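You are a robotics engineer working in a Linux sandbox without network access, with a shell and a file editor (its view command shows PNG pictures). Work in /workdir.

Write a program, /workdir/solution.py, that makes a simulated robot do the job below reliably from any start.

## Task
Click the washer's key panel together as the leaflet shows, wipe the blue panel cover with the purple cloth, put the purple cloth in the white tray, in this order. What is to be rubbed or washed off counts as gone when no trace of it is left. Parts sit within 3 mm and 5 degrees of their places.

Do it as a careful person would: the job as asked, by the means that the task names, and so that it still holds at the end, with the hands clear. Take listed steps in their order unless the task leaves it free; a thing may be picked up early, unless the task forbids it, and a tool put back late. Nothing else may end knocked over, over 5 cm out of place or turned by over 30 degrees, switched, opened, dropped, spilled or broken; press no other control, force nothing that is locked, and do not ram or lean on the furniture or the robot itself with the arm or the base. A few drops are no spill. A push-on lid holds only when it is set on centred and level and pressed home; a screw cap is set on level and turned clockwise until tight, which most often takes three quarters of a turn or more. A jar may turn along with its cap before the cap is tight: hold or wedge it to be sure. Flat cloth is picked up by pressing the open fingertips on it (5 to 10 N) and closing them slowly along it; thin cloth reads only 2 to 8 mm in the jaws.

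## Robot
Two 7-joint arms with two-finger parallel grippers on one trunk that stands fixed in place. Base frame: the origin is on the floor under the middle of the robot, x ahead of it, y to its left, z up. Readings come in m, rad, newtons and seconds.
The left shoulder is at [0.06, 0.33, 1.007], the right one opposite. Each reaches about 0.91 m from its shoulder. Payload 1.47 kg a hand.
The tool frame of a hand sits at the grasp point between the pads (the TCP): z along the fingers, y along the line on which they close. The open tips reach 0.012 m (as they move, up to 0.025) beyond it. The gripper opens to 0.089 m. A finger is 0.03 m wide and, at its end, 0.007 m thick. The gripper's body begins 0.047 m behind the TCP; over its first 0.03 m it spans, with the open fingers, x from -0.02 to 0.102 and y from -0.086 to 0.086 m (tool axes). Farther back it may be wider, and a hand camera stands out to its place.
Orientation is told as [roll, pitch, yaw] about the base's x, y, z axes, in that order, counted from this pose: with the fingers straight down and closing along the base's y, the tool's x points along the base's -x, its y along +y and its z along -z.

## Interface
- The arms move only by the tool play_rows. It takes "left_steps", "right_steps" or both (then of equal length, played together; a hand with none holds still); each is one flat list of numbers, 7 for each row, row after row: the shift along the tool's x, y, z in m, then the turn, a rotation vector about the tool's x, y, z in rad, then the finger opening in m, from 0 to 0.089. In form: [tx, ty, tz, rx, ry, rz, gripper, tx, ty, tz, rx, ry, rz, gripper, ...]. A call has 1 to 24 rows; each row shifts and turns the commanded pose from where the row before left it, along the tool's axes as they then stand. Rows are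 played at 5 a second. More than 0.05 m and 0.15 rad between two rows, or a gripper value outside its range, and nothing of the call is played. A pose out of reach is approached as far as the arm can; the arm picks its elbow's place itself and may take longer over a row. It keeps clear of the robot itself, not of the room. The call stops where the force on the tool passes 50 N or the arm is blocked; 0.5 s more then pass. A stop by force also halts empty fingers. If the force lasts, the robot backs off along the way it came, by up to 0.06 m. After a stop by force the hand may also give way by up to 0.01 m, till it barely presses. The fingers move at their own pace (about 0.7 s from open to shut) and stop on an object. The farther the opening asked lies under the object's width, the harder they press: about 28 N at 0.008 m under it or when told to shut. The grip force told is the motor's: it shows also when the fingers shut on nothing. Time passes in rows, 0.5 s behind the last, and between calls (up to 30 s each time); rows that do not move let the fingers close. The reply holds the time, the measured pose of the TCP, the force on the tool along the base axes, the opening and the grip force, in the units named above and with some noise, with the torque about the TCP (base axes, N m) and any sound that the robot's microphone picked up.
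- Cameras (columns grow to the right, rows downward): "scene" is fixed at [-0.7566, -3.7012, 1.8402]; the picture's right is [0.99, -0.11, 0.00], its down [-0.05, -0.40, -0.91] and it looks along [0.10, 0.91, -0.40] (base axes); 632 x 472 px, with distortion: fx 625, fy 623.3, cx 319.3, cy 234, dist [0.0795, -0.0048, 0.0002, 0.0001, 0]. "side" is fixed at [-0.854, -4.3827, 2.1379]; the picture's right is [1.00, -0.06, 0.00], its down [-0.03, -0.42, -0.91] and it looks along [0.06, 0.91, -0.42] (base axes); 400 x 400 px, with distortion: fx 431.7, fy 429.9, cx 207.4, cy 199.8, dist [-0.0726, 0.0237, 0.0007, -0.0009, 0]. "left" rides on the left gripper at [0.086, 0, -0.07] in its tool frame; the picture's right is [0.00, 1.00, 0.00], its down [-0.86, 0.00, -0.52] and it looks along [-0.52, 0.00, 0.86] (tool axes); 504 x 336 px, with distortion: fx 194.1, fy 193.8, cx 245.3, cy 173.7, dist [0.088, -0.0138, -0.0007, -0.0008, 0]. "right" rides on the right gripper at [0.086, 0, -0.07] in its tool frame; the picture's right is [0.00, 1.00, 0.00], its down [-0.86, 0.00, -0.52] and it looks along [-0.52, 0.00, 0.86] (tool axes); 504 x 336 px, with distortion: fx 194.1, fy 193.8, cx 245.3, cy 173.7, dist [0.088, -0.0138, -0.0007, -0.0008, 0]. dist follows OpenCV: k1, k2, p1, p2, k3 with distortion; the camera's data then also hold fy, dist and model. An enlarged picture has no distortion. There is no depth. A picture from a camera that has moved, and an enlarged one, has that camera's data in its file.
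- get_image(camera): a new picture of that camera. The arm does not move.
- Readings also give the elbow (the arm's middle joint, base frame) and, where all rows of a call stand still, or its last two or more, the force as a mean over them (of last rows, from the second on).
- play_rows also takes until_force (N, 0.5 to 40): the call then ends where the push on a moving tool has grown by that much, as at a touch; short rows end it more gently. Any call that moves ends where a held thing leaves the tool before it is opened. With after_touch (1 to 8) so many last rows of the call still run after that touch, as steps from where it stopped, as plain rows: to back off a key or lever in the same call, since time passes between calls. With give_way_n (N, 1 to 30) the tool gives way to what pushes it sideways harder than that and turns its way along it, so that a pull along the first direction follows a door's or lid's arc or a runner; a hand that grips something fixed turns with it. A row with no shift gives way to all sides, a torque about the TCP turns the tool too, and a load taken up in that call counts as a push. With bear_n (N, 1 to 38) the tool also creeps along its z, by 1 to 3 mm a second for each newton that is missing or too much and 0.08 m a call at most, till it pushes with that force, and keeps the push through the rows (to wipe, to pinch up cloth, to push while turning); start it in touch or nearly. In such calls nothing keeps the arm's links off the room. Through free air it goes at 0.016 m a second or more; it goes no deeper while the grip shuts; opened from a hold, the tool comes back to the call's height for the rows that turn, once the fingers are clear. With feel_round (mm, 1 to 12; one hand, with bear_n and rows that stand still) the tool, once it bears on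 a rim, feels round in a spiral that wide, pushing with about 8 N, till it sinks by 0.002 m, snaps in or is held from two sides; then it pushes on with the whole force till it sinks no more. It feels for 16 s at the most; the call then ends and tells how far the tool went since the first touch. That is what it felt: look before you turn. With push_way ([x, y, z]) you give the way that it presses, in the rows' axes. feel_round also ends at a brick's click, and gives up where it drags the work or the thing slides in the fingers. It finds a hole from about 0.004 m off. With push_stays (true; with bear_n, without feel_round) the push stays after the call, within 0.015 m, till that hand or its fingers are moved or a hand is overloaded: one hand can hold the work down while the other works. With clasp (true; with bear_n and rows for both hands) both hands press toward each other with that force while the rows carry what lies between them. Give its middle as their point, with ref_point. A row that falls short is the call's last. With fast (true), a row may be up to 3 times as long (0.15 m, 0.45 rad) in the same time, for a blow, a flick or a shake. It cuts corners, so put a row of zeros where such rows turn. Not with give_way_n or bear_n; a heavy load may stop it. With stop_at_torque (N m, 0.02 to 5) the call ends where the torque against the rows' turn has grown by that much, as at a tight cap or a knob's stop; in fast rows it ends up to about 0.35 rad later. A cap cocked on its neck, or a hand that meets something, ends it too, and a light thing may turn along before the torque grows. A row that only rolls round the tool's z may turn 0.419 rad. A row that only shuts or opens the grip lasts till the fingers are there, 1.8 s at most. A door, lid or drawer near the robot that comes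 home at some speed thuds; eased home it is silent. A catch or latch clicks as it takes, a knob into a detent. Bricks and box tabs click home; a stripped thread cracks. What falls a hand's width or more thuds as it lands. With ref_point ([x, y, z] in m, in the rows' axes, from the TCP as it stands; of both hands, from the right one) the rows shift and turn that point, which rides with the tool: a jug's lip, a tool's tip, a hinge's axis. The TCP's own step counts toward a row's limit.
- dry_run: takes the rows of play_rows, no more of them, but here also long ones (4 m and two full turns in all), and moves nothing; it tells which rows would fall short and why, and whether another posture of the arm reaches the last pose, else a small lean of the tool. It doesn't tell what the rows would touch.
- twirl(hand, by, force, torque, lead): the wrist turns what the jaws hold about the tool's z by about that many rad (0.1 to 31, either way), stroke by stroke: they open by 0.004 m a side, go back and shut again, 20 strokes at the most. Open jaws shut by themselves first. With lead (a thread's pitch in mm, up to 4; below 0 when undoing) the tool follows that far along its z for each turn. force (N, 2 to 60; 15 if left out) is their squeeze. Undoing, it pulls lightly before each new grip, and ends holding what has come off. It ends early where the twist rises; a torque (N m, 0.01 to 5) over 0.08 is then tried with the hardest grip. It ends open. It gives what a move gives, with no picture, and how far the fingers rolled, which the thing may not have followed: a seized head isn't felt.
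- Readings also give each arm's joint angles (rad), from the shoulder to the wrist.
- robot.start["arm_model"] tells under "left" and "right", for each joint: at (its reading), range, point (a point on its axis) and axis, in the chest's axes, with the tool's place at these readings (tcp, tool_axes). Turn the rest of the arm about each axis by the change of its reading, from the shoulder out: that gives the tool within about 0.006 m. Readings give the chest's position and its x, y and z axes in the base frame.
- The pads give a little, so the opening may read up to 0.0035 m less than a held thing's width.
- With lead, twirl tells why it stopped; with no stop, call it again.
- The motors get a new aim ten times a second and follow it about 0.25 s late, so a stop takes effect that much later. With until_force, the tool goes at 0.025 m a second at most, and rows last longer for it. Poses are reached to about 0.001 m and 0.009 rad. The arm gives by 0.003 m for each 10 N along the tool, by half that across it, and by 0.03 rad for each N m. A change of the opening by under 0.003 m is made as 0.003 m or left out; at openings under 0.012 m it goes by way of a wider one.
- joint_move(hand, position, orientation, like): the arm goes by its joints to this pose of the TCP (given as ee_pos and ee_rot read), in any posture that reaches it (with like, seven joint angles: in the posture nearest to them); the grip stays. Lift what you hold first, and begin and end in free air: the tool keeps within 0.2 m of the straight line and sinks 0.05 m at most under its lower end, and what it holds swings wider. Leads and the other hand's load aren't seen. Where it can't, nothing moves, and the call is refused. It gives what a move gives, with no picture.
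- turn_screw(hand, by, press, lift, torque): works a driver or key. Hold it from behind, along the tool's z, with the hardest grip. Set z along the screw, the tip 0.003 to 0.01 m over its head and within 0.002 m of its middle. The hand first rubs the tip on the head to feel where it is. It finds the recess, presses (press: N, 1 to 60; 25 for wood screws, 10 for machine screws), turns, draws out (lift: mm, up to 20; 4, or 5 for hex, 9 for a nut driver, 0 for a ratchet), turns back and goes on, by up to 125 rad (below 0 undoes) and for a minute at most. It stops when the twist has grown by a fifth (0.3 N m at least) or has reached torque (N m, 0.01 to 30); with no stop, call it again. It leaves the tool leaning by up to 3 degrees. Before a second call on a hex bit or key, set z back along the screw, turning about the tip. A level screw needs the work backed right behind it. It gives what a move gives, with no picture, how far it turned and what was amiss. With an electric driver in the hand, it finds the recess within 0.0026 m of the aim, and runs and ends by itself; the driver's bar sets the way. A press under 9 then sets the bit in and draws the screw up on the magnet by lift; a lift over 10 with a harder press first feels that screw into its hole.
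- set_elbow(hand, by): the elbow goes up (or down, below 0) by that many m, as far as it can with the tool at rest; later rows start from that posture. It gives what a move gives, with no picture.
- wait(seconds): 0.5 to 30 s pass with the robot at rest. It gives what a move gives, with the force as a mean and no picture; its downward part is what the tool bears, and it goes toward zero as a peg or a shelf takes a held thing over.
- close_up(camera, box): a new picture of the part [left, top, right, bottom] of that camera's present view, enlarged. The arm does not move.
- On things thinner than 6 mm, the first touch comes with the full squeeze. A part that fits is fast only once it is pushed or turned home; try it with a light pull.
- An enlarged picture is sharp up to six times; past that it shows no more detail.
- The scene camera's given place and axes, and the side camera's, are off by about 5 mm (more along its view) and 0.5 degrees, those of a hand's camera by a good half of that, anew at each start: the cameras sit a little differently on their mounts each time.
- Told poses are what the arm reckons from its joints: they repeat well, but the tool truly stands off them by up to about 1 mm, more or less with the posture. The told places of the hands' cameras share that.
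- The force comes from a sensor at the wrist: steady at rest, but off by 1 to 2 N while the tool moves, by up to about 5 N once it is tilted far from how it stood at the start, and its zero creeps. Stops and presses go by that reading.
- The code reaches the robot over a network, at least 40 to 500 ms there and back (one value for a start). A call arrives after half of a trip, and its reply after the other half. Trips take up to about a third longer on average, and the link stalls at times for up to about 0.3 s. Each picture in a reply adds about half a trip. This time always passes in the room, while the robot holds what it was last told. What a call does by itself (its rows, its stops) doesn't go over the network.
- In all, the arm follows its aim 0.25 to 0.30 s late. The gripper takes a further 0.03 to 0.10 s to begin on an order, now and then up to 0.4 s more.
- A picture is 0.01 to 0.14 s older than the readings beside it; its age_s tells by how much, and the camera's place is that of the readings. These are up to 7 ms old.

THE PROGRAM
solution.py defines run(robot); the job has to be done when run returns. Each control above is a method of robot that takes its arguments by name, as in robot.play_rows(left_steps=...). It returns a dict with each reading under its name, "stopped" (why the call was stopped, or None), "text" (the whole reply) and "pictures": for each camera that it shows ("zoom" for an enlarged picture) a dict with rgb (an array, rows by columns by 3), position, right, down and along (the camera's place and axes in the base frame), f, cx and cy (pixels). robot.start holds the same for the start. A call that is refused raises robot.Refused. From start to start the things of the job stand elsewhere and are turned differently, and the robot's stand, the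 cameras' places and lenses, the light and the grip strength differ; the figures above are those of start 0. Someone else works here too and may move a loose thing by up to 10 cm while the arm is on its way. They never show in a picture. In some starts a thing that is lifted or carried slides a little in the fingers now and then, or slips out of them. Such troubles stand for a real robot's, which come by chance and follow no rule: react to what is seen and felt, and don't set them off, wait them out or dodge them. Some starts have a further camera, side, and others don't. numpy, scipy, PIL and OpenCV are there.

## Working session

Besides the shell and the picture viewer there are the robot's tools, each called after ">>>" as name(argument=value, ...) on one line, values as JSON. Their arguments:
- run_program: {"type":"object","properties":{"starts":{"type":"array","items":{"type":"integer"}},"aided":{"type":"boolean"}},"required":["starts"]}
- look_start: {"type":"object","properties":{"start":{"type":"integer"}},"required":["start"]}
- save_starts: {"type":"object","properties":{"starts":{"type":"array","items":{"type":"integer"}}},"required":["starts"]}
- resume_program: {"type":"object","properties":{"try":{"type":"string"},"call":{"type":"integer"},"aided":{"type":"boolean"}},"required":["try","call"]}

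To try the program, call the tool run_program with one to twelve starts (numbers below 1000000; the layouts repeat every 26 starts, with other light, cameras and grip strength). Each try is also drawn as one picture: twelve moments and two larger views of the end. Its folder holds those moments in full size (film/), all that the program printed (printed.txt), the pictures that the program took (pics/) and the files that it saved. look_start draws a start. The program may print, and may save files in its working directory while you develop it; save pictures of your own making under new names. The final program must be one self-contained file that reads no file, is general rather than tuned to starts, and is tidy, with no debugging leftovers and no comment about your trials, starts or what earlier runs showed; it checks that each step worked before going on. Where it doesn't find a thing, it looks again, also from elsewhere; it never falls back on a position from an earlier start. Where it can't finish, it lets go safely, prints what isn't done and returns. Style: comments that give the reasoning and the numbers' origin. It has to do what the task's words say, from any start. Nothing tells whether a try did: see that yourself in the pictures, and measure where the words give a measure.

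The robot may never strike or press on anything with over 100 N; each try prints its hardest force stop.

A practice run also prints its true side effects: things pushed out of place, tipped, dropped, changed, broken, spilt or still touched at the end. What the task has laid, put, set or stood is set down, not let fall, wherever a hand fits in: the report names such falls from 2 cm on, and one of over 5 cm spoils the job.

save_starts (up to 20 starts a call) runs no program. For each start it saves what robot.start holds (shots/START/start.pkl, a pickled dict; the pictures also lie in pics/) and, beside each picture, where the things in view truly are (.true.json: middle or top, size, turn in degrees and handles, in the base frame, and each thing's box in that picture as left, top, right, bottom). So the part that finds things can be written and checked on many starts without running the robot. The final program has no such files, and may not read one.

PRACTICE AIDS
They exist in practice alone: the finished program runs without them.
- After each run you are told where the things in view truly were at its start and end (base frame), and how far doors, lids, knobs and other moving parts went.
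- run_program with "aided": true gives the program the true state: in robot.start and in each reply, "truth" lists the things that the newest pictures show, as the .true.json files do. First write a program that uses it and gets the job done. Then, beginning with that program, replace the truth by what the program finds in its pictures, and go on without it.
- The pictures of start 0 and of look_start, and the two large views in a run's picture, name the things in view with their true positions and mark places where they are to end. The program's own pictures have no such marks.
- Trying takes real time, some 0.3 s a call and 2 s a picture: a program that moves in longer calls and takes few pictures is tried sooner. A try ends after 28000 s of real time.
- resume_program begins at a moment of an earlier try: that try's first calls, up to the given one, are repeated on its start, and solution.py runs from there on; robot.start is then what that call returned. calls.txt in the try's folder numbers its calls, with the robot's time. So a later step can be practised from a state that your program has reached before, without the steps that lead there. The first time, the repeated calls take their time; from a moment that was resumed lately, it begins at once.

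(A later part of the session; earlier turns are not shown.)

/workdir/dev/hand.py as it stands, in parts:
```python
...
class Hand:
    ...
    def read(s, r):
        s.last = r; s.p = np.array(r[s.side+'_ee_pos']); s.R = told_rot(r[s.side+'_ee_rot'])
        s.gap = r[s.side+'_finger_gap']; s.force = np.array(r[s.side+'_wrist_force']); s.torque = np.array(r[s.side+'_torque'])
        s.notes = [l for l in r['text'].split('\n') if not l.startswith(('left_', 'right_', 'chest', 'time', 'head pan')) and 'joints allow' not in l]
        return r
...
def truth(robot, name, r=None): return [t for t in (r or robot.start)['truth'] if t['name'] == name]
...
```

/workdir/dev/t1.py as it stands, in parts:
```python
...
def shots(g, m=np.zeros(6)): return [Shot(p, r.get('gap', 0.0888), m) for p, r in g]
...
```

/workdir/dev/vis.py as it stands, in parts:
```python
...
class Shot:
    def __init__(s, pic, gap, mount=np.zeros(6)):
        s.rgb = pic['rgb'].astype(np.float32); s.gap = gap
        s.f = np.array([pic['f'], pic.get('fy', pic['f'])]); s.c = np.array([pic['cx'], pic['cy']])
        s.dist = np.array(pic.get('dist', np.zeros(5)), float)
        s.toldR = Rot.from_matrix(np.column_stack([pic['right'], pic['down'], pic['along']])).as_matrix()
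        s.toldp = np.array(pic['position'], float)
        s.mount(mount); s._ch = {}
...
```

View /workdir/pics/a.png

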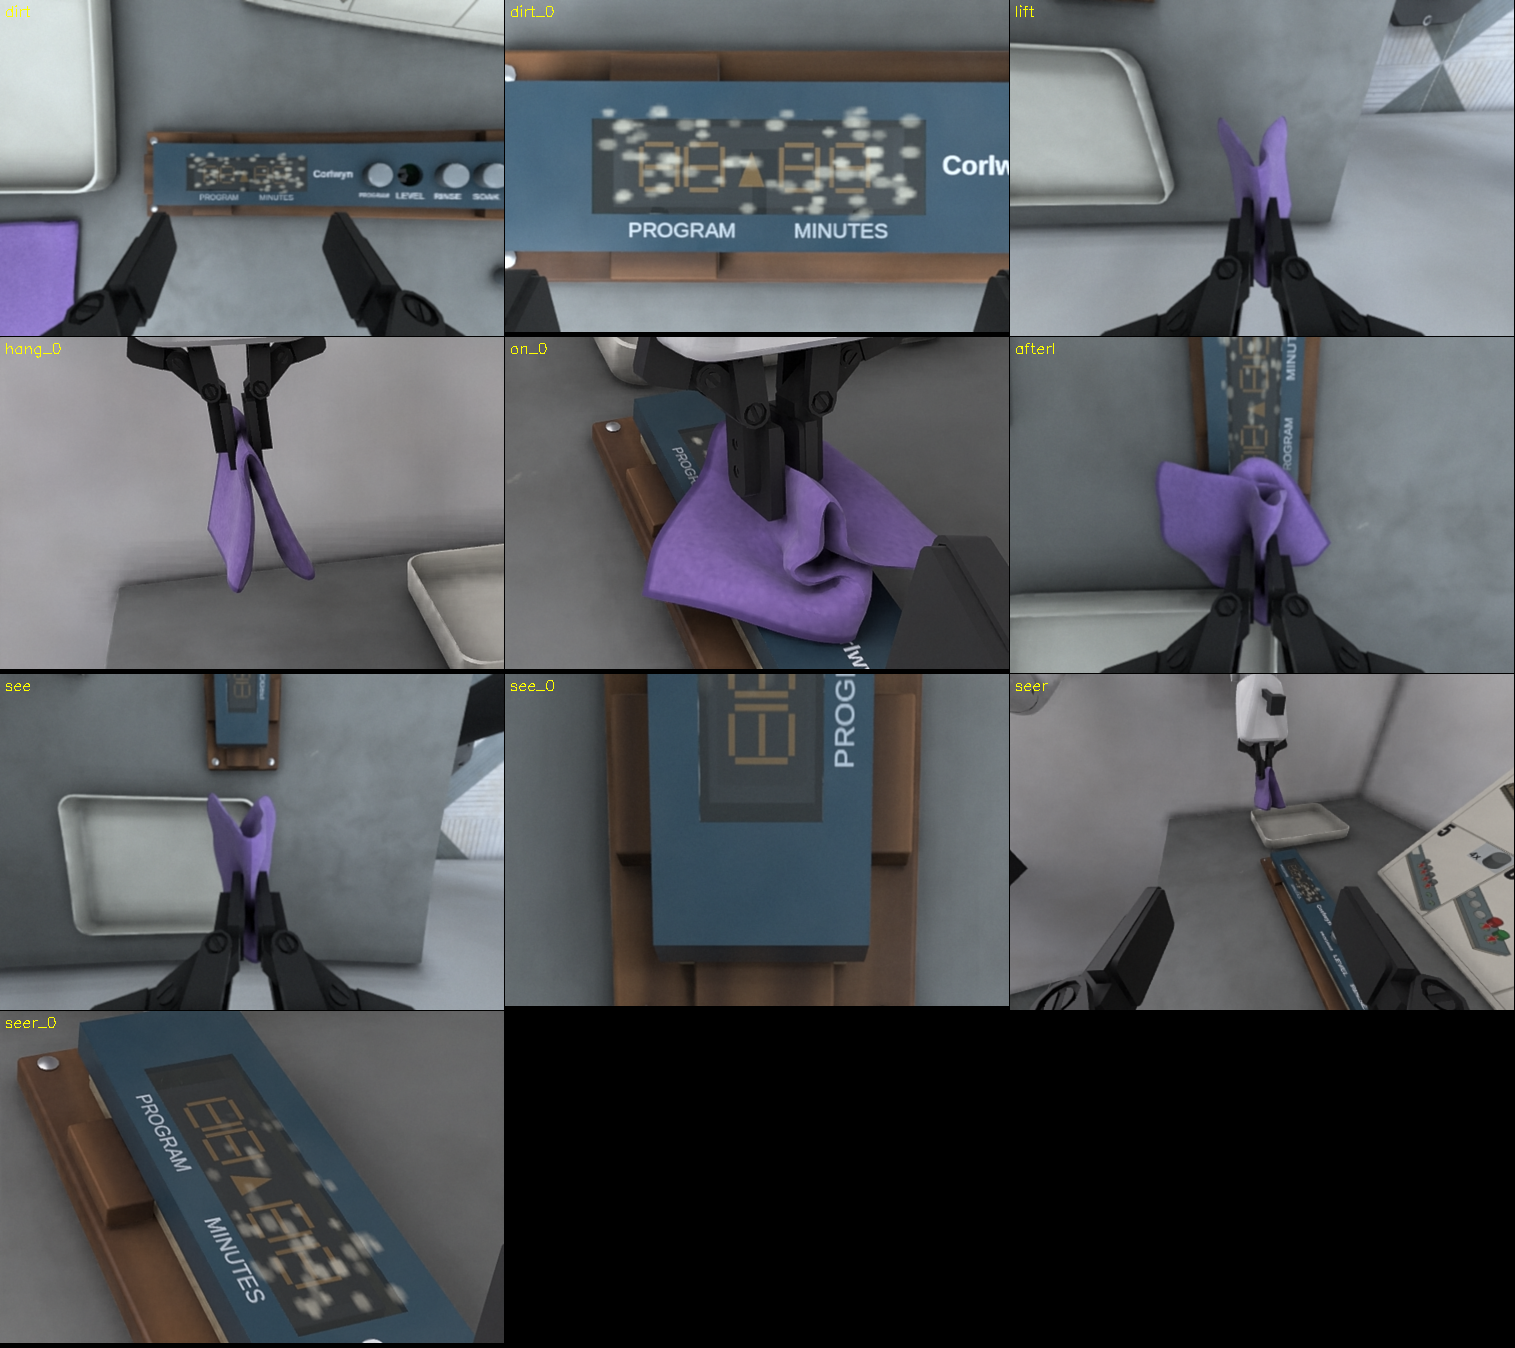

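```bash
mkdir -p /workdir/src; cd /workdir; cat > src/a_geometry.py <<'E'
"""Click the washer's key panel together, wipe its cover, and lay the cloth in the tray.

The leaflet's order: circuit board on the shell's two pins, display on the board's header,
cover on the shell, four silver caps in the first four holes, then red (POWER) and green (START).

Only the hand cameras are used. A part is first found by its colour, then measured by fitting
a model of its edges. Each hand measures its own targets, so that the small errors of its arm
cancel between the thing it holds and the place where that thing goes.

Poses are in metres in the base frame. Figures on a part are in millimetres in its own frame:
u along it (from the display's end to the keys' end), v across it, w up from its underside.
"""
import cv2
import numpy as np
from scipy.optimize import least_squares
from scipy.spatial import ConvexHull
from scipy.spatial.transform import Rotation

MM = 0.001
DEG = np.pi / 180
UP = np.array([0.0, 0.0, 1.0])
norm = np.linalg.norm


class Trouble(Exception):
    """A step cannot be finished; the text says why."""


# ---------------------------------------------------------------------------------- geometry

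def turn(vector):
    return Rotation.from_rotvec(vector).as_matrix()


def turn_of(matrix):
    return Rotation.from_matrix(matrix).as_rotvec()


def unit(vector):
    return vector / norm(vector, axis=-1, keepdims=True)


def wrap(angle):
    return (angle + np.pi) % (2 * np.pi) - np.pi


class Pose:
    """A frame: axes R and origin t."""

    def __init__(self, R=np.eye(3), t=(0, 0, 0)):
        self.R, self.t = np.array(R, float), np.array(t, float)

    @staticmethod
    def flat(x, y, z, yaw=0.0):
        return Pose(turn(UP * yaw), (x, y, z))

    def __matmul__(self, other):
        return Pose(self.R @ other.R, self.t + self.R @ other.t)

    def inverse(self):
        return Pose(self.R.T, -self.R.T @ self.t)

    def carry(self, points):
        return points @ self.R.T + self.t

    def at(self, u=0, v=0, w=0):
        return self.carry(np.array([u, v, w]) * MM)

    def moved(self, u=0, v=0, w=0):
        return Pose(self.R, self.at(u, v, w))

    def shifted(self, step):
        return Pose(self.R, self.t + step)

    def turned(self, vector, pivot=(0, 0, 0)):
        """Turned about its own axes through one of its points."""
        R = self.R @ turn(vector)
        return Pose(R, self.at(*pivot) - R @ np.array(pivot) * MM)

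    def levelled(self):
        return Pose.flat(*self.t, self.yaw)

    def place_of(self, point):
        """(u, v, w) of a point of the base frame."""
        return (point - self.t) @ self.R / MM

    def near(self, other, distance, angle=np.pi):
        return norm(self.t - other.t) <= distance and norm(turn_of(self.R.T @ other.R)) <= angle

    @property
    def yaw(self):
        return np.arctan2(self.R[1, 0], self.R[0, 0])

    @property
    def slant(self):
        return np.arccos(np.clip(self.R[2, 2], -1, 1))


# ------------------------------------------------------------------------- the gripper's shape

FINGERS_DOWN = np.diag([1.0, -1.0, -1.0])   # with the camera on the far side of the fingers
CAMERA = Pose(turn(turn_of([[0, -0.856, -0.517], [1, 0, 0], [0, -0.517, 0.856]])), (0.086, 0, -0.07))
WIDE_OPEN = 0.089


def attitude(heading=0.0, tilt=0.0, lean=0.0):
    """Tool axes: the camera's side faces the heading, and the fingers tilt toward it.

    The tilt is about the line on which the fingers close, so the pads stay upright. At 31
    degrees the camera looks straight down. A lean tips the pads too and only serves reach.
    """
    return Rotation.from_euler("ZYX", [heading, -tilt, lean]).as_matrix() @ FINGERS_DOWN


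def angles_of(R):
    return Rotation.from_matrix(R @ FINGERS_DOWN).as_euler("ZYX") * [1, -1, 1]


def tip_reach(gap):
    """How far the tips stand beyond the TCP: they swing on 55 mm links, from 12 to 25 mm."""
    return np.sqrt(0.055 ** 2 - (gap / 2 - 0.0089) ** 2) - 0.030


def fingers_at(point, R, gap):
    """Tool pose that puts the lowest edge of the tilted, 30 mm wide fingers at a point."""
    side = 0.015 * np.clip(-R[2, 0] / 0.05, -1, 1)
    return Pose(R, point - R @ [side, 0, tip_reach(gap)])


def camera_over(point, distance, heading=0.0, tilt=31 * DEG):
    """Tool pose from which the camera looks at a point."""
    R = attitude(heading, tilt)
    return Pose(R, point - R @ (CAMERA.t + distance * CAMERA.R[:, 2]))
E
cat > src/b_vision.py <<'E'


# ---------------------------------------------------------------------------------- pictures

class Shot:
    """One picture of a hand camera, with the camera's corrected pose."""

    def __init__(self, picture, gap, mount, tint):
        self.rgb = picture["rgb"].astype(np.float32)
        self.focal = np.array([picture["f"], picture.get("fy", picture["f"])])
        self.centre = np.array([picture["cx"], picture["cy"]])
        self.lens = np.array(picture.get("dist", np.zeros(5)), float)
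        axes = np.column_stack([picture["right"], picture["down"], picture["along"]])
        self.told = Pose(turn(turn_of(axes)), picture["position"])
        self.pose = self.told @ mount
        self.tint = tint
        self.channels = {"any": self.rgb}
        # The fingers and the gripper's body hide part of the view: keep their outlines.
        tip = tip_reach(gap)
        profile = ((-1, 1), (9, 1), (-1, -60), (22, -30), (40, -45), (45, -60))
        bodies = [[(x, side * (gap / 2 + y * MM), tip + z * MM) for x in (-0.016, 0.016) for y, z in profile]
                  for side in (1, -1)]
        bodies.append([(x, y, z) for x in (-0.02, 0.025) for y in (-0.1, 0.1) for z in (-0.044, -0.06)])
        self.hidden = []
        for body in bodies:
            q = (CAMERA @ mount).inverse().carry(np.array(body))
            self.hidden.append(ConvexHull(q[:, :2] / q[:, 2:]).equations)

    def rays(self, points):
        q = (points - self.pose.t) @ self.pose.R
        return q[..., :2] / np.maximum(q[..., 2:], 1e-3), q[..., 2]

    def project(self, points):
        x, y = np.moveaxis(self.rays(points)[0], -1, 0)
        k1, k2, p1, p2, _ = self.lens
        r2 = np.minimum(x * x + y * y, 3.5)   # beyond the picture's corner the lens formula folds back
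        k = 1 + k1 * r2 + k2 * r2 * r2
        bent = np.stack([x * k + 2 * p1 * x * y + p2 * (r2 + 2 * x * x),
                         y * k + p1 * (r2 + 2 * y * y) + 2 * p2 * x * y], -1)
        return bent * self.focal + self.centre

    def sees(self, points, margin=0.0):
        rays, depth = self.rays(points)
        pixels = self.project(points)
        seen = (depth > 0.02) & ((pixels > 4) & (pixels < np.array(self.rgb.shape[1::-1]) - 5)).all(-1)
        for outline in self.hidden:
            seen &= (rays @ outline[:, :2].T + outline[:, 2]).max(-1) > margin / np.maximum(depth, 0.02)
        return seen

    def channel(self, name):
        if name not in self.channels:
            self.channels[name] = self.rgb @ np.array(CONTRASTS[name], np.float32)
        return self.channels[name]

    def colours(self, points):
        """Brightness, red and blue of a grid of points: logarithms, relative to the grey table.

        Ratios to the table take out the colour cast and the exposure of each camera.
        """
        pixels = self.project(points).astype(np.float32)
        soft = cv2.GaussianBlur(self.rgb, (0, 0), 0.6)
        r, g, b = np.moveaxis(np.log(cv2.remap(soft, pixels[..., 0], pixels[..., 1], cv2.INTER_LINEAR) + 8), -1, 0)
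        return np.stack([(r + g + b) / 3, r - g, b - g], -1) - self.tint


# Mixes of red, green and blue in which a shape is brighter than what lies round it.
CONTRASTS = {"light": (1 / 3, 1 / 3, 1 / 3), "dark": (-1 / 3, -1 / 3, -1 / 3),
             "green": (-0.5, 1, -0.5), "not green": (0.5, -1, 0.5),
             "blue": (-1, 0, 1), "not blue": (1, 0, -1)}


# -------------------------------------------------------------------- measuring by the edges

def rectangle(u, v, length, width, w):
    return np.array([(u + a * length / 2, v + b * width / 2, w)
                     for a, b in ((-1, -1), (1, -1), (1, 1), (-1, 1))]) * MM


def circle(u, v, diameter, w):
    a = np.arange(32) * np.pi / 16
    return np.column_stack([u + diameter / 2 * np.cos(a), v + diameter / 2 * np.sin(a), w + 0 * a]) * MM


class Shape:
    """One outline on a part: a flat loop, or the silhouette of the body spanned by several."""

    def __init__(self, contrast, *loops):
        self.contrast, self.solid, self.corners = contrast, len(loops) > 1, np.vstack(loops)
        self.step = 0.002 if np.ptp(self.corners[:, 0]) > 0.05 else 0.001

    def outline(self, eye):
        """Evenly spaced points of the outline as seen from a point, with its direction there."""
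        corners = self.corners
        if self.solid:
            axis = unit(np.clip(eye, corners.min(0), corners.max(0)) - eye + 1e-9)
            across = unit(np.cross(axis, [0.31, 0.83, 0.46]))
            rays = corners - eye
            seen = np.column_stack([rays @ across, rays @ np.cross(across, axis)])
            corners = corners[ConvexHull(seen / np.maximum(rays @ axis, 1e-6)[:, None]).vertices]
        sides = np.roll(corners, -1, 0) - corners
        ends = np.r_[0, np.cumsum(norm(sides, axis=1))]
        count = max(16, int(ends[-1] / self.step))
        along = (np.arange(count) + 0.5) * ends[-1] / count
        i = np.searchsorted(ends, along) - 1
        return corners[i] + unit(sides[i]) * (along - ends[i])[:, None], unit(sides[i])


def find_edges(shapes, pose, shot, reach):
    """For each visible outline point, the best edge of the picture within reach across it."""
    found = []
    eye = pose.inverse().carry(shot.pose.t)
    for number, shape in enumerate(shapes):
        points, directions = shape.outline(eye)
        seen = shot.sees(pose.carry(points), 0.7 * reach)
        if seen.sum() < 2:
            continue
        points, directions = points[seen], directions[seen]
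        pixels = shot.project(pose.carry(points))
        along = unit(shot.project(pose.carry(points + 1e-4 * directions)) - pixels)
        across = np.column_stack([-along[:, 1], along[:, 0]])
        scale = shot.focal[0] / shot.rays(pose.carry(points))[1]
        span = np.maximum(reach * scale, 2.0)[:, None]
        half = int(min(np.ceil(2 * span.max()), 40))
        offsets = np.linspace(-1, 1, 2 * half + 1) * span
        image = shot.channel(shape.contrast)

        def sample(offset):
            places = [(pixels[:, None] + across[:, None] * offset[..., None] + side * along[:, None])
                      .astype(np.float32) for side in (-1.5, 0, 1.5)]
            return np.mean([cv2.remap(image, q[..., 0], q[..., 1], cv2.INTER_CUBIC,
                                      borderMode=cv2.BORDER_REPLICATE) for q in places], 0)

        width = np.maximum(0.75, span / half)
        step = sample(offsets - width) - sample(offsets + width)
        if step.ndim == 3:
            step = np.sqrt((step ** 2).mean(-1))
        peak = (step[:, 1:-1] >= step[:, :-2]) & (step[:, 1:-1] >= step[:, 2:])
        merit = step[:, 1:-1] * np.exp(-0.5 * (offsets[:, 1:-1] / span) ** 2)
        row, best = np.arange(len(points)), np.argmax(np.where(peak, merit, -1e3), 1) + 1
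        before, top, after = step[row, best - 1], step[row, best], step[row, best + 1]
        between = np.clip(0.5 * (before - after) / np.minimum(before - 2 * top + after, -1e-6), -1, 1)
        offset = offsets[row, best] + between * span[:, 0] / half
        strength = np.where(peak[row, best - 1] & (top > 3), top, 0)   # 3 grey levels: the grain
        found.append((points, pixels + across * offset[:, None], across, scale, strength, 0 * row + number))
    return [np.concatenate(column) for column in zip(*found)]


class Fit:
    """The pose at which a part's outlines lie best on the edges of some pictures.

    slack: how far the pose may be off in u, v, w (mm) and about these axes through the pivot
    (degrees). reaches: how far (mm) edges are looked for, round after round.
    share: the part of the visible outline that ends up on an edge. A right pose has 0.7 to 1, a
    wrong one under 0.4, unless it is merely shifted along a row of like features; then one
    shape is left without its edges, which `weakest` tells.
    """

    def __init__(self, shapes, start, shots, slack, reaches=(5, 3, 1.5, 0.8), pivot=(0, 0, 0)):
        self.pose, self.share, self.weakest, self.count = start, 0.0, 0.0, 0
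        prior = np.diag((np.array(slack) * np.repeat([MM, DEG], 3)) ** -2)
        x = np.zeros(6)

        def pose_of(change):
            return start.turned(change[3:], pivot).shifted(start.R @ change[:3])

        def misses(change):
            pose = pose_of(change)
            return np.concatenate([((shot.project(pose.carry(e[0])) - e[1]) * e[2]).sum(1) / e[3]
                                   for shot, e in edges])

        for reach in reaches:
            edges = [(shot, find_edges(shapes, pose_of(x), shot, reach * MM)) for shot in shots]
            edges = [(shot, e) for shot, e in edges if e]
            if not edges:
                return
            scale, strength, number = (np.concatenate([e[i] for _, e in edges]) for i in (3, 4, 5))
            noise = np.hypot(0.25 / scale, 0.05 * MM)   # a quarter pixel, and the model's own error
            for i, narrow in enumerate((0.6, 0.4, 0.3, 0.2, 0.2)):
                miss = misses(x)
                if i % 3 == 0:
                    slope = np.column_stack([(misses(x + 1e-5 * d) - miss) / 1e-5 for d in np.eye(6)])
                stray = miss / np.maximum(narrow * reach * MM, 1.5 * noise)
                weight = np.minimum(strength / 12, 1) / (2 * noise * (1 + stray ** 2)) ** 2
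                self.information = slope.T @ (slope * weight[:, None])
                x = x - np.linalg.solve(self.information + prior, slope.T @ (weight * miss) + prior @ x)
        met = (strength > 0) & (np.abs(misses(x)) < np.maximum(0.4 * MM, 0.6 / scale))
        self.pose, self.share, self.count = pose_of(x), met.mean(), int(met.sum())
        self.weakest = min((met[number == k].mean() for k in set(number) if (number == k).sum() >= 16), default=0)

    @property
    def sure(self):
        return self.share > 0.55 and self.weakest > 0.25 and self.count >= 40


def camera_mount(sightings):
    """Where a camera really sits on its hand, from one thing at rest seen from several sides.

    sightings: (camera pose as told, Fit made with that pose). Returns the correction, the
    thing's pose, and the largest miss in units of what the fit and the arm (0.3 mm, 0.1
    degrees between postures) leave open.
    """
    weights = []
    for camera, seen in sightings:
        lever = np.eye(6)
        lever[:3, 3:] = np.cross(seen.pose.t - (camera @ CAMERA.inverse()).t, np.eye(3))
        axes = np.kron(np.eye(2), seen.pose.R)
        spread = 9 * axes @ np.linalg.inv(seen.information + np.eye(6)) @ axes.T
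        spread += lever @ np.diag(np.repeat([0.3 * MM, 0.1 * DEG], 3) ** 2) @ lever.T
        weights.append(np.linalg.cholesky(np.linalg.inv(spread)).T)

    def unpack(x):
        first = sightings[0][1].pose
        return Pose(turn(x[3:6]), x[:3]), Pose(turn(x[9:]) @ first.R, first.t + x[6:9])

    def misses(x):
        mount, thing = unpack(x)
        out = []
        for (camera, seen), weight in zip(sightings, weights):
            looks = camera @ (camera @ mount).inverse() @ thing
            out.append(weight @ np.r_[looks.t - seen.pose.t, turn_of(looks.R @ seen.pose.R.T)])
        return np.r_[np.concatenate(out), x[:3] / (5 * MM), x[3:6] / (0.6 * DEG)]   # the mount's stated error

    best = least_squares(misses, np.zeros(12), x_scale=1e-3)
    return (*unpack(best.x), np.abs(best.fun).max())


# ------------------------------------------------------------------------- finding by colour

def hue_like(colours, hue, spread, least, most=9.0):
    """1 where a colour has this hue (degrees in the red-blue plane) and strength, else 0."""
    red, blue = colours[..., 1], colours[..., 2]
    strength = np.hypot(red, blue)
    off = wrap(np.arctan2(blue, red) - hue * DEG) / (spread * DEG)
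    return (np.exp(-off ** 4) * np.clip(2.5 * strength / least - 2, 0, 1)
            * np.clip(3 - 2.5 * strength / most, 0, 1))


class Plan:
    """A picture laid flat on a level plane, 2 mm to the cell, over all the table within reach."""

    CELL = 2 * MM

    def __init__(self, shot, height):
        x, y = np.meshgrid(np.arange(0.46, 1.06, self.CELL), np.arange(-0.56, 0.56, self.CELL), indexing="ij")
        self.points = np.stack([x, y, height + 0 * x], -1)
        self.seen = shot.sees(self.points, 2 * MM)
        self.colours = shot.colours(self.points)

    def cells(self, points):
        index = np.round((points[..., :2] - self.points[0, 0, :2]) / self.CELL).astype(int)
        return tuple(np.moveaxis(np.clip(index, 0, np.array(self.seen.shape) - 1), -1, 0))

    def matches(self, part, count):
        """Likely places of a part, best first: its colour inside its outline, and none just outside.

        Unseen cells count neither way, so a part that is half hidden is still placed rightly.
        """
        vote = ((part.colour(self.colours) - 0.35) * self.seen).astype(np.float32)
        half = np.array(part.size[:2]) / 2
        reach = int((norm(half) + 10) * MM / self.CELL)
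        x, y = np.mgrid[-reach:reach + 1, -reach:reach + 1] * self.CELL / MM
        round_part = half[0] == half[1]
        yaws = [0.0] if round_part else np.arange(0, np.pi, 8 / half[0])   # the ends move 8 mm a step
        best, best_yaw = np.full(vote.shape, -1.0), np.zeros(vote.shape)
        for yaw in yaws:
            u, v = x * np.cos(yaw) + y * np.sin(yaw), y * np.cos(yaw) - x * np.sin(yaw)
            beyond = np.hypot(u, v) - half[0] if round_part else np.maximum(abs(u) - half[0], abs(v) - half[1])
            inside, outside = beyond < 0, (beyond > 2) & (beyond < 9)
            pattern = (inside / inside.sum() - 0.6 * outside / outside.sum()).astype(np.float32)
            score = cv2.filter2D(vote, -1, pattern, borderType=cv2.BORDER_CONSTANT)
            best_yaw[score > best] = yaw
            best = np.maximum(best, score)
        places = []
        while len(places) < count and best.max() > 0.2:
            cell = np.unravel_index(np.argmax(best), best.shape)
            places.append((best[cell], Pose.flat(*self.points[cell], best_yaw[cell])))
            best[norm(self.points - self.points[cell], axis=-1) < max(2 * half[1], half[0] / 2) * MM] = -1
        return places

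    def room(self):
        """For each cell, the distance to the nearest one that is not seen to be bare table."""
        soft = cv2.GaussianBlur(self.colours, (0, 0), 1)
        bare = self.seen & (norm(soft[..., 1:], axis=-1) < 0.05) & (soft[..., 0] > -0.5) & (soft[..., 0] < 0.35)
        bare = cv2.medianBlur(bare.astype(np.uint8), 3)
        return cv2.distanceTransform(bare, cv2.DIST_L2, 5) * self.CELL
E
cat > src/c_parts.py <<'E'


# --------------------------------------------------------------------------------- the parts
# Sizes and colours were measured in close pictures of the parts. Hues are angles in the plane of
# log(red/green) and log(blue/green); strengths allow for glare, which halves them.

class Part:
    """size: (u, v, w); face: w of the surface that shows the colour; details: (u, v, w, half
    width in mm) of the places worth enlarging; width: what the jaws read when they hold it."""

    def __init__(self, name, size, face, colour, shapes, details=(), width=0):
        self.name, self.size, self.face, self.colour = name, size, face, colour
        self.shapes, self.details, self.width = shapes, details, width * MM


KEYS = (10, 40, 70, 100, 133, 165)   # u of the six switches and of the holes over them
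PINS = ((-172, 0), (149, 12.5))
RELAY = -22.8                        # u of the relay, the one tall block on the board
HEADER = -105                        # u of the header and of the window over it

SHELL = Part(
    "beige shell", (374, 50, 24), 20, lambda c: hue_like(c, 280, 22, 0.12),
    [Shape("light", rectangle(0, 0, 374, 50, 24)), Shape("dark", rectangle(0, 0, 368, 44, 24))]
    + [Shape("light", circle(u, v, 6, 21.3)) for u, v in PINS],
    details=((-165, 0, 24, 45), (160, 0, 24, 45)))

BOARD = Part(
    "green circuit board", (360, 38, 15), 2, lambda c: hue_like(c, 210, 18, 0.25),
    [Shape("green", rectangle(0, 0, 360, 38, 0), rectangle(0, 0, 360, 38, 1.6)),
     Shape("not green", rectangle(RELAY, 0, 21.8, 21.8, 1.6), rectangle(RELAY, 0, 21.8, 21.8, 14.6)),
     Shape("not green", rectangle(HEADER, 5, 40, 6, 1.6), rectangle(HEADER, 5, 40, 6, 5),
           rectangle(HEADER, 5, 37.6, 3.6, 6.2))]
    + [Shape("not green", circle(u, v, 7.2, 1.6)) for u, v in PINS]
    + [Shape("not green", rectangle(u, 0, 12, 12, 6.6)) for u in KEYS],
    width=22)

DIGITS = ([Shape("not blue", np.array([(-6.9, -6.7, 12), (2.1, -6.7, 12), (-2.4, 5.6, 12)]) * MM)]
          + [Shape("blue", rectangle(u, v, 10.5, 6.05, 12))
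             for u in (-34.25, -18.7, 14.05, 31.45) for v in (-3.9, 3.85)])

DISPLAY = Part(
    "black display", (100, 28, 12), 12,
    lambda c: np.maximum(np.clip(-5 * c[..., 0] - 1.5, 0, 1) * np.clip(2 - 10 * norm(c[..., 1:], axis=-1), 0, 1),
                         hue_like(c, 303, 14, 0.15)),
    [Shape("dark", rectangle(0, 0, 100, 28, 0), rectangle(0, 0, 100, 28, 12))] + DIGITS,
    details=((0, 0, 12, 62),), width=28)

COVER = Part(
    "blue cover", (381, 57, 14), 14, lambda c: hue_like(c, 142, 20, 0.11),
    [Shape("blue", rectangle(0, 0, 381, 57, 14))] + [Shape("not blue", circle(u, 0, 21, 14)) for u in KEYS],
    details=((90, 0, 14, 105),), width=57)

CAP_SHAPES = [Shape("any", circle(0, 0, 18.8, 0), circle(0, 0, 20, 0.8), circle(0, 0, 20, 18.2),
                    circle(0, 0, 19.2, 18.7), circle(0, 0, 6, 20)),
              Shape("any", circle(0, 0, 19.7, 18.4))]
SILVER, RED, GREEN = (
    Part(name + " cap", (20, 20, 20), 17, colour, CAP_SHAPES, details=((0, 0, 10, 28),), width=19.5)
    for name, colour in (("silver", lambda c: hue_like(c, 130, 35, 0.05, 0.13)),
                         ("red", lambda c: hue_like(c, 355, 18, 0.4)),
                         ("green", lambda c: hue_like(c, 215, 18, 0.35))))
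CAPS = (SILVER, SILVER, SILVER, SILVER, RED, GREEN)   # hole by hole, as the leaflet shows them

TRAY = Part(
    "white tray", (235, 180, 30), 20,
    lambda c: np.clip(8 * c[..., 0] - 0.8, 0, 1) * np.clip(3 - 30 * norm(c[..., 1:], axis=-1), 0, 1),
    [Shape("any", rectangle(0, 0, 235, 180, 30))])

CLOTH = Part("purple cloth", (180, 90, 6), 6, lambda c: hue_like(c, 67, 22, 0.25), [])
E
cat > dev/t5.py <<'E'
import pickle, glob, time, sys
for f in ('a_geometry','b_vision','c_parts'): exec(open(f'/workdir/src/{f}.py').read())
np.set_printoptions(suppress=True, linewidth=220, precision=2)
RUNS=sorted(glob.glob('runs/017_*')+glob.glob('runs/018_*'))
def load(run):
    S={n:Shot(p,0.089,Pose(),np.zeros(3)) for n,p,r in pickle.load(open(run+'/shots.pkl','rb'))}
    for c in 'LR':
        pl=Plan(S[c+'0'],0.74); tint=np.median(pl.colours[pl.seen&(pl.points[...,0]>0.5)],0)
        for n in S:
            if n[0]==c: S[n].tint=tint
    T={}
    for t in pickle.load(open(run+'/truth.pkl','rb')):
        if 'centre' in t: T[(t['name'],tuple(t['centre']))]=t
    return S,list(T.values())
if __name__=='__main__':
  for part,cam,key,n in ((SHELL,'L0','shell',2),(BOARD,'L0','board',2),(COVER,'L0','cover',2),(TRAY,'L1','white tray',2),(DISPLAY,'R0','display',3),(SILVER,'R0','silver',6),(RED,'R0','red',2),(GREEN,'R0','green key',3)):
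    print(part.name)
    for run in RUNS:
        S,T=load(run); t0=time.time()
        tt=[t for t in T if key in t['name']]
        z=tt[0]['foot_top_z'][0]
        m=Plan(S[cam],z+part.face*MM).matches(part,n); out=[]
        for sc,p in m:
            t=min(tt,key=lambda t:norm(t['centre'][:2]-p.t[:2])); d=norm(t['centre'][:2]-p.t[:2])/MM
            out.append(f'{sc:.2f}:{d:.0f}'+(f'/{((p.yaw/DEG-t["yaw"])+90)%180-90:.0f}' if n<4 and 'cap' not in part.name else ''))
        print('  ',run[-2:],' '.join(out),f'{time.time()-t0:.1f}s',end=' |')
    print()
E
python dev/t5.py
```

```text
beige shell
   26 0.61:9/1 0.40:90/1 0.8s |   27 0.57:0/1 0.38:94/1 0.8s |   28 0.60:4/1 0.39:92/1 0.8s |   29 0.61:8/1 0.40:92/1 0.8s |   30 0.60:2/1 0.39:94/1 0.9s |   31 0.60:2/1 0.39:94/1 0.8s |   32 0.59:4/1 0.39:94/1 0.8s |   33 0.60:0/1 0.39:94/1 0.8s |   34 0.61:0/1 0.39:94/1 0.8s |   35 0.59:0/1 0.39:94/1 0.9s |   36 0.63:4/1 0.41:98/1 0.8s |   37 0.58:4/1 0.38:96/1 0.8s |
green circuit board
   26 0.67:3/-1 0.46:92/-1 0.7s |   27 0.70:4/-1 0.48:93/-1 0.7s |   28 0.70:4/-0 0.48:89/-0 0.7s |   29 0.67:7/2 0.46:87/2 0.7s |   30 0.68:3/0 0.46:93/0 0.7s |   31 0.71:3/-1 0.49:92/-1 0.7s |   32 0.71:5/-0 0.49:92/-0 0.7s |   33 0.72:1/-0 0.49:91/-0 0.7s |   34 0.67:3/-0 0.46:91/-0 0.7s |   35 0.68:0/1 0.47:90/1 0.7s |   36 0.67:3/-1 0.46:93/-1 0.8s |   37 0.73:5/-0 0.50:90/-0 0.7s |
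blue cover
   26 0.45:1/1 0.38:96/1 0.7s |   27 0.52:2/-0 0.42:96/-0 0.7s |   28 0.54:5/-1 0.38:102/-1 0.7s |   29 0.53:6/0 0.42:96/0 0.7s |   30 0.58:2/-1 0.42:97/-1 0.7s |   31 0.49:4/-1 0.39:96/1 0.7s |   32 0.58:5/0 0.43:96/0 0.7s |   33 0.54:2/1 0.41:94/1 0.7s |   34 0.54:4/0 0.41:99/0 0.7s |   35 0.50:0/-1 0.39:96/-1 0.7s |   36 0.49:1/1 0.40:96/1 0.7s |   37 0.53:5/1 0.40:99/1 0.7s |
white tray
   26 0.72:5/-90 0.31:372/11 0.4s |   27 0.63:21/-90 0.5s |   28 0.62:6/-90 0.38:309/-90 0.4s |   29 0.41:26/-90 0.25:373/11 0.5s |   30 0.64:16/89 0.26:347/43 0.5s |   31 0.54:23/-90 0.35:379/-4 0.5s |   32 0.57:25/-90 0.29:413/-20 0.4s |   33 0.57:24/-90 0.26:405/-12 0.5s |   34 0.66:16/-90 0.28:381/-12 0.4s |   35 0.49:21/-90 0.24:370/11 0.4s |   36 0.62:16/-90 0.27:405/-12 0.4s |   37 0.54:29/-90 0.26:413/-12 0.4s |
black display
   26 0.62:6/3 0.43:315/-33 0.37:33/3 0.3s |   27 0.59:7/1 0.46:311/38 0.37:304/29 0.3s |   28 0.65:5/-3 0.49:325/-30 0.39:25/-3 0.3s |   29 0.58:5/-3 0.45:322/6 0.38:329/6 0.3s |   30 0.57:6/2 0.44:323/30 0.37:383/30 0.3s |   31 0.56:6/-3 0.43:336/-21 0.36:327/-30 0.3s |   32 0.60:7/5 0.41:306/-4 0.37:339/-4 0.3s |   33 0.60:9/4 0.44:314/23 0.36:373/23 0.3s |   34 0.54:7/5 0.39:295/14 0.38:233/14 0.3s |   35 0.54:3/3 0.46:352/-24 0.38:333/-24 0.3s |   36 0.59:13/1 0.41:333/1 0.35:324/-8 0.3s |   37 0.51:5/8 0.46:310/8 0.44:29/-1 0.2s |
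silver cap
   26 0.50:4 0.44:2 0.39:2 0.39:214 0.33:186 0.32:1 0.1s |   27 0.52:144 0.48:3 0.45:4 0.43:2 0.40:124 0.39:1 0.1s |   28 0.37:6 0.34:160 0.32:3 0.31:2 0.31:4 0.30:228 0.1s |   29 0.48:173 0.46:2 0.43:151 0.41:3 0.38:3 0.33:2 0.1s |   30 0.44:4 0.39:3 0.38:4 0.37:3 0.37:138 0.29:163 0.1s |   31 0.58:4 0.53:4 0.51:5 0.50:7 0.38:209 0.35:183 0.1s |   32 0.73:2 0.70:4 0.68:3 0.62:1 0.48:188 0.42:238 0.1s |   33 0.39:211 0.38:4 0.35:321 0.34:184 0.31:2 0.31:158 0.1s |   34 0.46:147 0.45:2 0.44:2 0.41:129 0.40:2 0.38:169 0.1s |   35 0.32:1 0.31:164 0.26:223 0.22:3 0.22:192 0.21:143 0.1s |   36 0.54:9 0.50:11 0.47:9 0.32:160 0.31:3 0.28:188 0.1s |   37 0.64:4 0.61:4 0.51:3 0.51:3 0.46:116 0.45:135 0.1s |
red cap
   26 0.86:2 0.1s |   27 0.86:1 0.1s |   28 0.83:2 0.1s |   29 0.83:3 0.1s |   30 0.86:3 0.1s |   31 0.79:4 0.1s |   32 0.86:1 0.1s |   33 0.84:6 0.1s |   34 0.84:1 0.1s |   35 0.86:2 0.1s |   36 0.86:5 0.1s |   37 0.85:1 0.1s |
green cap
   26 0.83:4 0.64:426 0.61:344 0.1s |   27 0.86:5 0.60:348 0.59:295 0.1s |   28 0.82:3 0.61:292 0.60:390 0.1s |   29 0.85:3 0.62:327 0.60:281 0.1s |   30 0.77:4 0.61:304 0.60:244 0.1s |   31 0.79:5 0.60:443 0.59:324 0.1s |   32 0.80:5 0.67:459 0.62:363 0.1s |   33 0.84:5 0.61:172 0.61:232 0.1s |   34 0.81:4 0.60:345 0.59:375 0.1s |   35 0.83:1 0.61:383 0.61:297 0.1s |   36 0.85:9 0.60:342 0.59:258 0.1s |   37 0.85:2 0.60:340 0.59:369 0.1s |
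```

```bash
cd /workdir; cat > dev/t6.py <<'E'
exec(open('dev/t5.py').read().split("if __name__")[0])
ims=[]
for run in RUNS[2:10]:
    S,T=load(run); pl=Plan(S['L1'],0.76); c=pl.colours*pl.seen[...,None]
    cut=(slice(100,300),slice(380,560))
    ims.append(np.vstack([np.clip(100+c[...,0]*200,0,255)[cut][::-1,::-1],(TRAY.colour(c)*255)[cut][::-1,::-1]]))
    print(c[pl.cells(np.array([[.86,.385],[.78,.385],[.86,.32],[.86,.45],[.7,.28]]))].tolist().__repr__()[:0], c[pl.cells(np.array([[.86,.385],[.77,.385],[.86,.32],[.86,.45],[.7,.28]]))].ravel())
a=np.hstack(ims); ims=[]
for run in RUNS[2:10]:
    S,T=load(run); pl=Plan(S['R0'],0.757); c=pl.colours*pl.seen[...,None]
    cut=(slice(0,180),slice(80,260))
    ims.append(np.vstack([np.clip(100+c[...,0]*200,0,255)[cut][::-1,::-1],(SILVER.colour(c)*255)[cut][::-1,::-1]]))
cv2.imwrite('pics/a.png',np.vstack([a,np.hstack(ims)]).astype(np.uint8))
E
python dev/t6.py
```

```text
 [ 0.51  0.02 -0.04  0.37  0.02 -0.04  0.45  0.02 -0.04  0.26  0.02 -0.04  0.13  0.    0.  ]
 [ 0.29  0.02 -0.03  0.2   0.02 -0.03  0.22  0.03 -0.03  0.16  0.02 -0.03 -0.22 -0.01  0.  ]
 [ 0.5   0.02 -0.04  0.39  0.03 -0.03  0.44  0.02 -0.03  0.26  0.03 -0.04  0.06 -0.01  0.  ]
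 [ 0.4   0.02 -0.03  0.24  0.02 -0.04  0.33  0.02 -0.04  0.27  0.02 -0.03 -0.08 -0.    0.01]
 [ 0.45  0.02 -0.04  0.24  0.02 -0.04  0.35  0.02 -0.03  0.31  0.02 -0.04  0.01  0.01  0.01]
 [ 0.43  0.02 -0.04  0.26  0.02 -0.04  0.35  0.02 -0.03  0.27  0.02 -0.04 -0.08  0.    0.01]
 [ 0.54  0.02 -0.03  0.37  0.02 -0.04  0.48  0.01 -0.03  0.36  0.02 -0.04 -0.36 -0.53 -0.34]
 [ 0.33  0.02 -0.03  0.22  0.03 -0.04  0.28  0.02 -0.03  0.2   0.02 -0.04 -0.11 -0.01  0.  ]
```

View /workdir/pics/a.png

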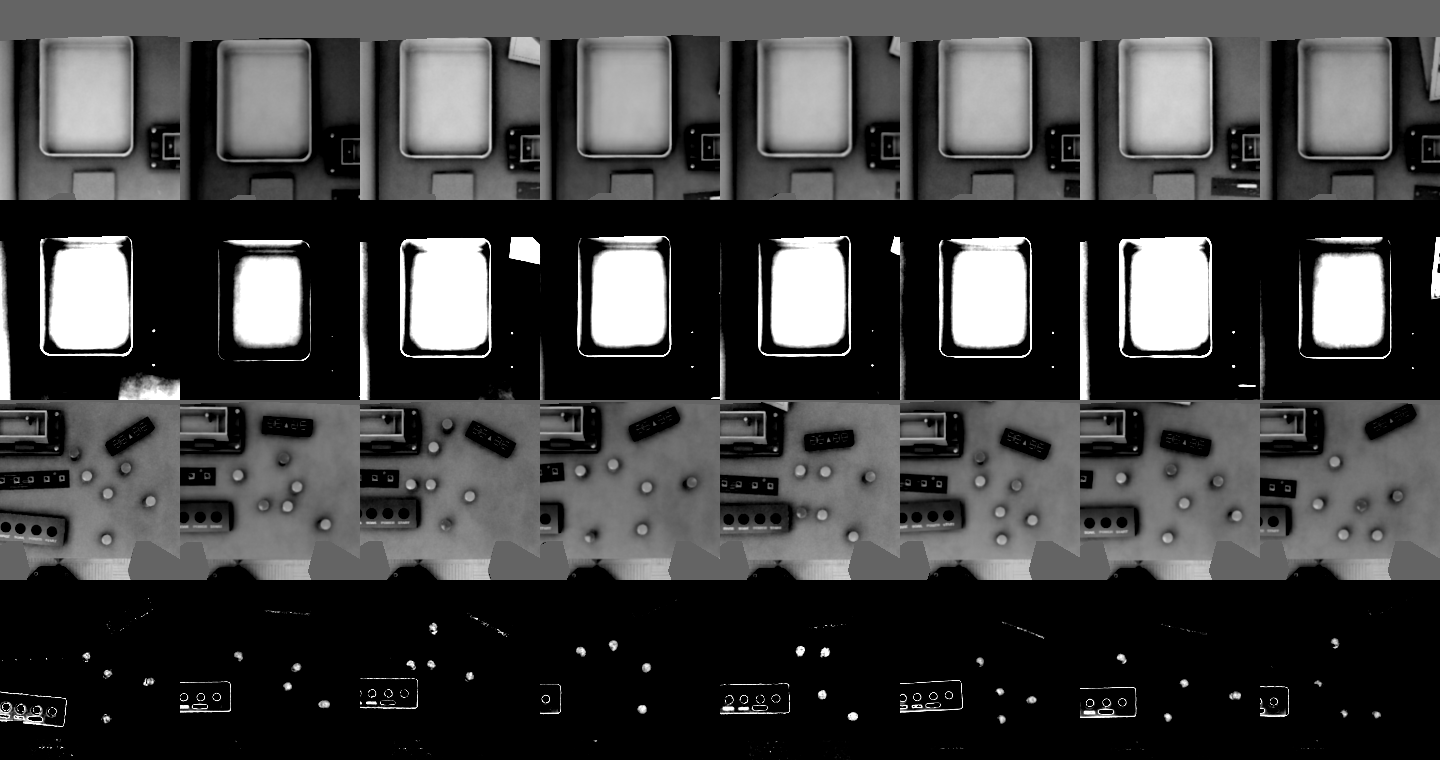

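```bash
cd /workdir; python - <<'E'
import re
p='src/b_vision.py'; s=open(p).read()
a=s.index('def hue_like'); b=s.index('class Plan')
s=s[:a]+'''def ramp(value, zero, one):
    return np.clip((value - zero) / (one - zero), 0, 1)


def hue_like(colours, hue, spread, least):
    """1 where a colour has this hue (degrees in the red-blue plane) and at least this strength."""
    red, blue = colours[..., 1], colours[..., 2]
    off = wrap(np.arctan2(blue, red) - hue * DEG) / (spread * DEG)
    return np.exp(-off ** 4) * ramp(np.hypot(red, blue), 0.8 * least, 1.2 * least)


def pale_like(colours, blueness):
    """1 where a colour is light and only just bluer (below 0: warmer) than the table."""
    light, red, blue = np.moveaxis(colours, -1, 0)
    share = (blue - red) / blueness
    return ramp(share, 0.25, 0.6) * ramp(share, 2, 1.5) * ramp(light, -0.3, -0.1) * ramp(abs(red + blue), 0.12, 0.08)


'''+s[b:]
s=s.replace('np.arange(0.46, 1.06','np.arange(0.49, 1.06')
open(p,'w').write(s)
p='src/c_parts.py'; s=open(p).read()
s=s.replace('hue_like(c, 130, 35, 0.05, 0.13)','pale_like(c, 0.115)')
s=s.replace('''    "white tray", (235, 180, 30), 20,
    lambda c: np.clip(8 * c[..., 0] - 0.8, 0, 1) * np.clip(3 - 30 * norm(c[..., 1:], axis=-1), 0, 1),
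''','''    "white tray", (235, 180, 30), 30, lambda c: pale_like(c, -0.06),
''')
s=s.replace('np.clip(-5 * c[..., 0] - 1.5, 0, 1) * np.clip(2 - 10 * norm(c[..., 1:], axis=-1), 0, 1)','ramp(c[..., 0], -0.3, -0.5) * ramp(norm(c[..., 1:], axis=-1), 0.2, 0.1)')
open(p,'w').write(s)
E
python dev/t5.py | tail -10 | head -6; python dev/t6.py >/dev/null
```

```text
white tray
   26 0.78:12/-90 0.36:363/11 0.5s |   27 0.78:2/-90 0.20:374/-12 0.5s |   28 0.79:2/-90 0.4s |   29 0.74:7/-90 0.32:356/11 0.5s |   30 0.78:1/-90 0.26:377/-12 0.4s |   31 0.76:3/-90 0.36:366/-4 0.5s |   32 0.76:2/-90 0.29:402/-20 0.6s |   33 0.77:2/-90 0.26:385/-12 0.6s |   34 0.78:1/-90 0.30:365/-8 0.5s |   35 0.76:2/-90 0.28:283/11 0.6s |   36 0.78:5/-90 0.27:398/-12 0.6s |   37 0.75:4/89 0.25:405/-12 0.6s |
black display
   26 0.62:6/3 0.37:33/3 0.37:24/3 0.2s |   27 0.59:7/1 0.35:232/38 0.35:268/38 0.3s |   28 0.65:5/-3 0.39:25/-3 0.39:34/-3 0.2s |   29 0.58:5/-3 0.38:329/6 0.38:285/6 0.2s |   30 0.57:6/2 0.37:383/30 0.36:289/30 0.2s |   31 0.56:6/-3 0.35:263/-21 0.35:311/-21 0.2s |   32 0.60:7/5 0.37:339/-4 0.35:25/5 0.2s |   33 0.60:9/4 0.36:373/23 0.36:372/23 0.2s |   34 0.54:7/5 0.38:233/14 0.37:279/14 0.2s |   35 0.54:3/3 0.38:333/-24 0.38:298/-24 0.2s |   36 0.59:13/1 0.35:291/1 0.35:342/1 0.2s |   37 0.51:5/8 0.44:29/-1 0.38:309/8 0.2s |
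silver cap
   26 0.80:4 0.78:2 0.74:2 0.71:1 0.51:214 0.47:176 0.1s |   27 0.82:3 0.79:1 0.79:2 0.79:4 0.64:144 0.49:124 0.1s |   28 0.73:1 0.72:2 0.72:1 0.71:4 0.51:206 0.47:166 0.1s |   29 0.81:4 0.80:3 0.80:3 0.77:3 0.61:173 0.55:150 0.1s |   30 0.77:4 0.76:4 0.74:3 0.72:3 0.53:140 0.41:115 0.1s |   31 0.85:5 0.84:4 0.83:4 0.81:7 0.45:209 0.45:183 0.1s |   32 0.84:4 0.84:1 0.83:2 0.82:1 0.62:188 0.55:239 0.1s |   33 0.77:4 0.72:2 0.71:2 0.71:4 0.56:184 0.55:211 0.1s |   34 0.80:1 0.79:2 0.77:2 0.76:1 0.60:147 0.53:129 0.1s |   35 0.72:1 0.68:1 0.60:4 0.54:2 0.51:164 0.38:192 0.1s |   36 0.81:8 0.81:11 0.80:9 0.72:3 0.38:160 0.32:128 0.1s |   37 0.84:4 0.83:3 0.83:3 0.82:4 0.56:115 0.56:182 0.1s |
```

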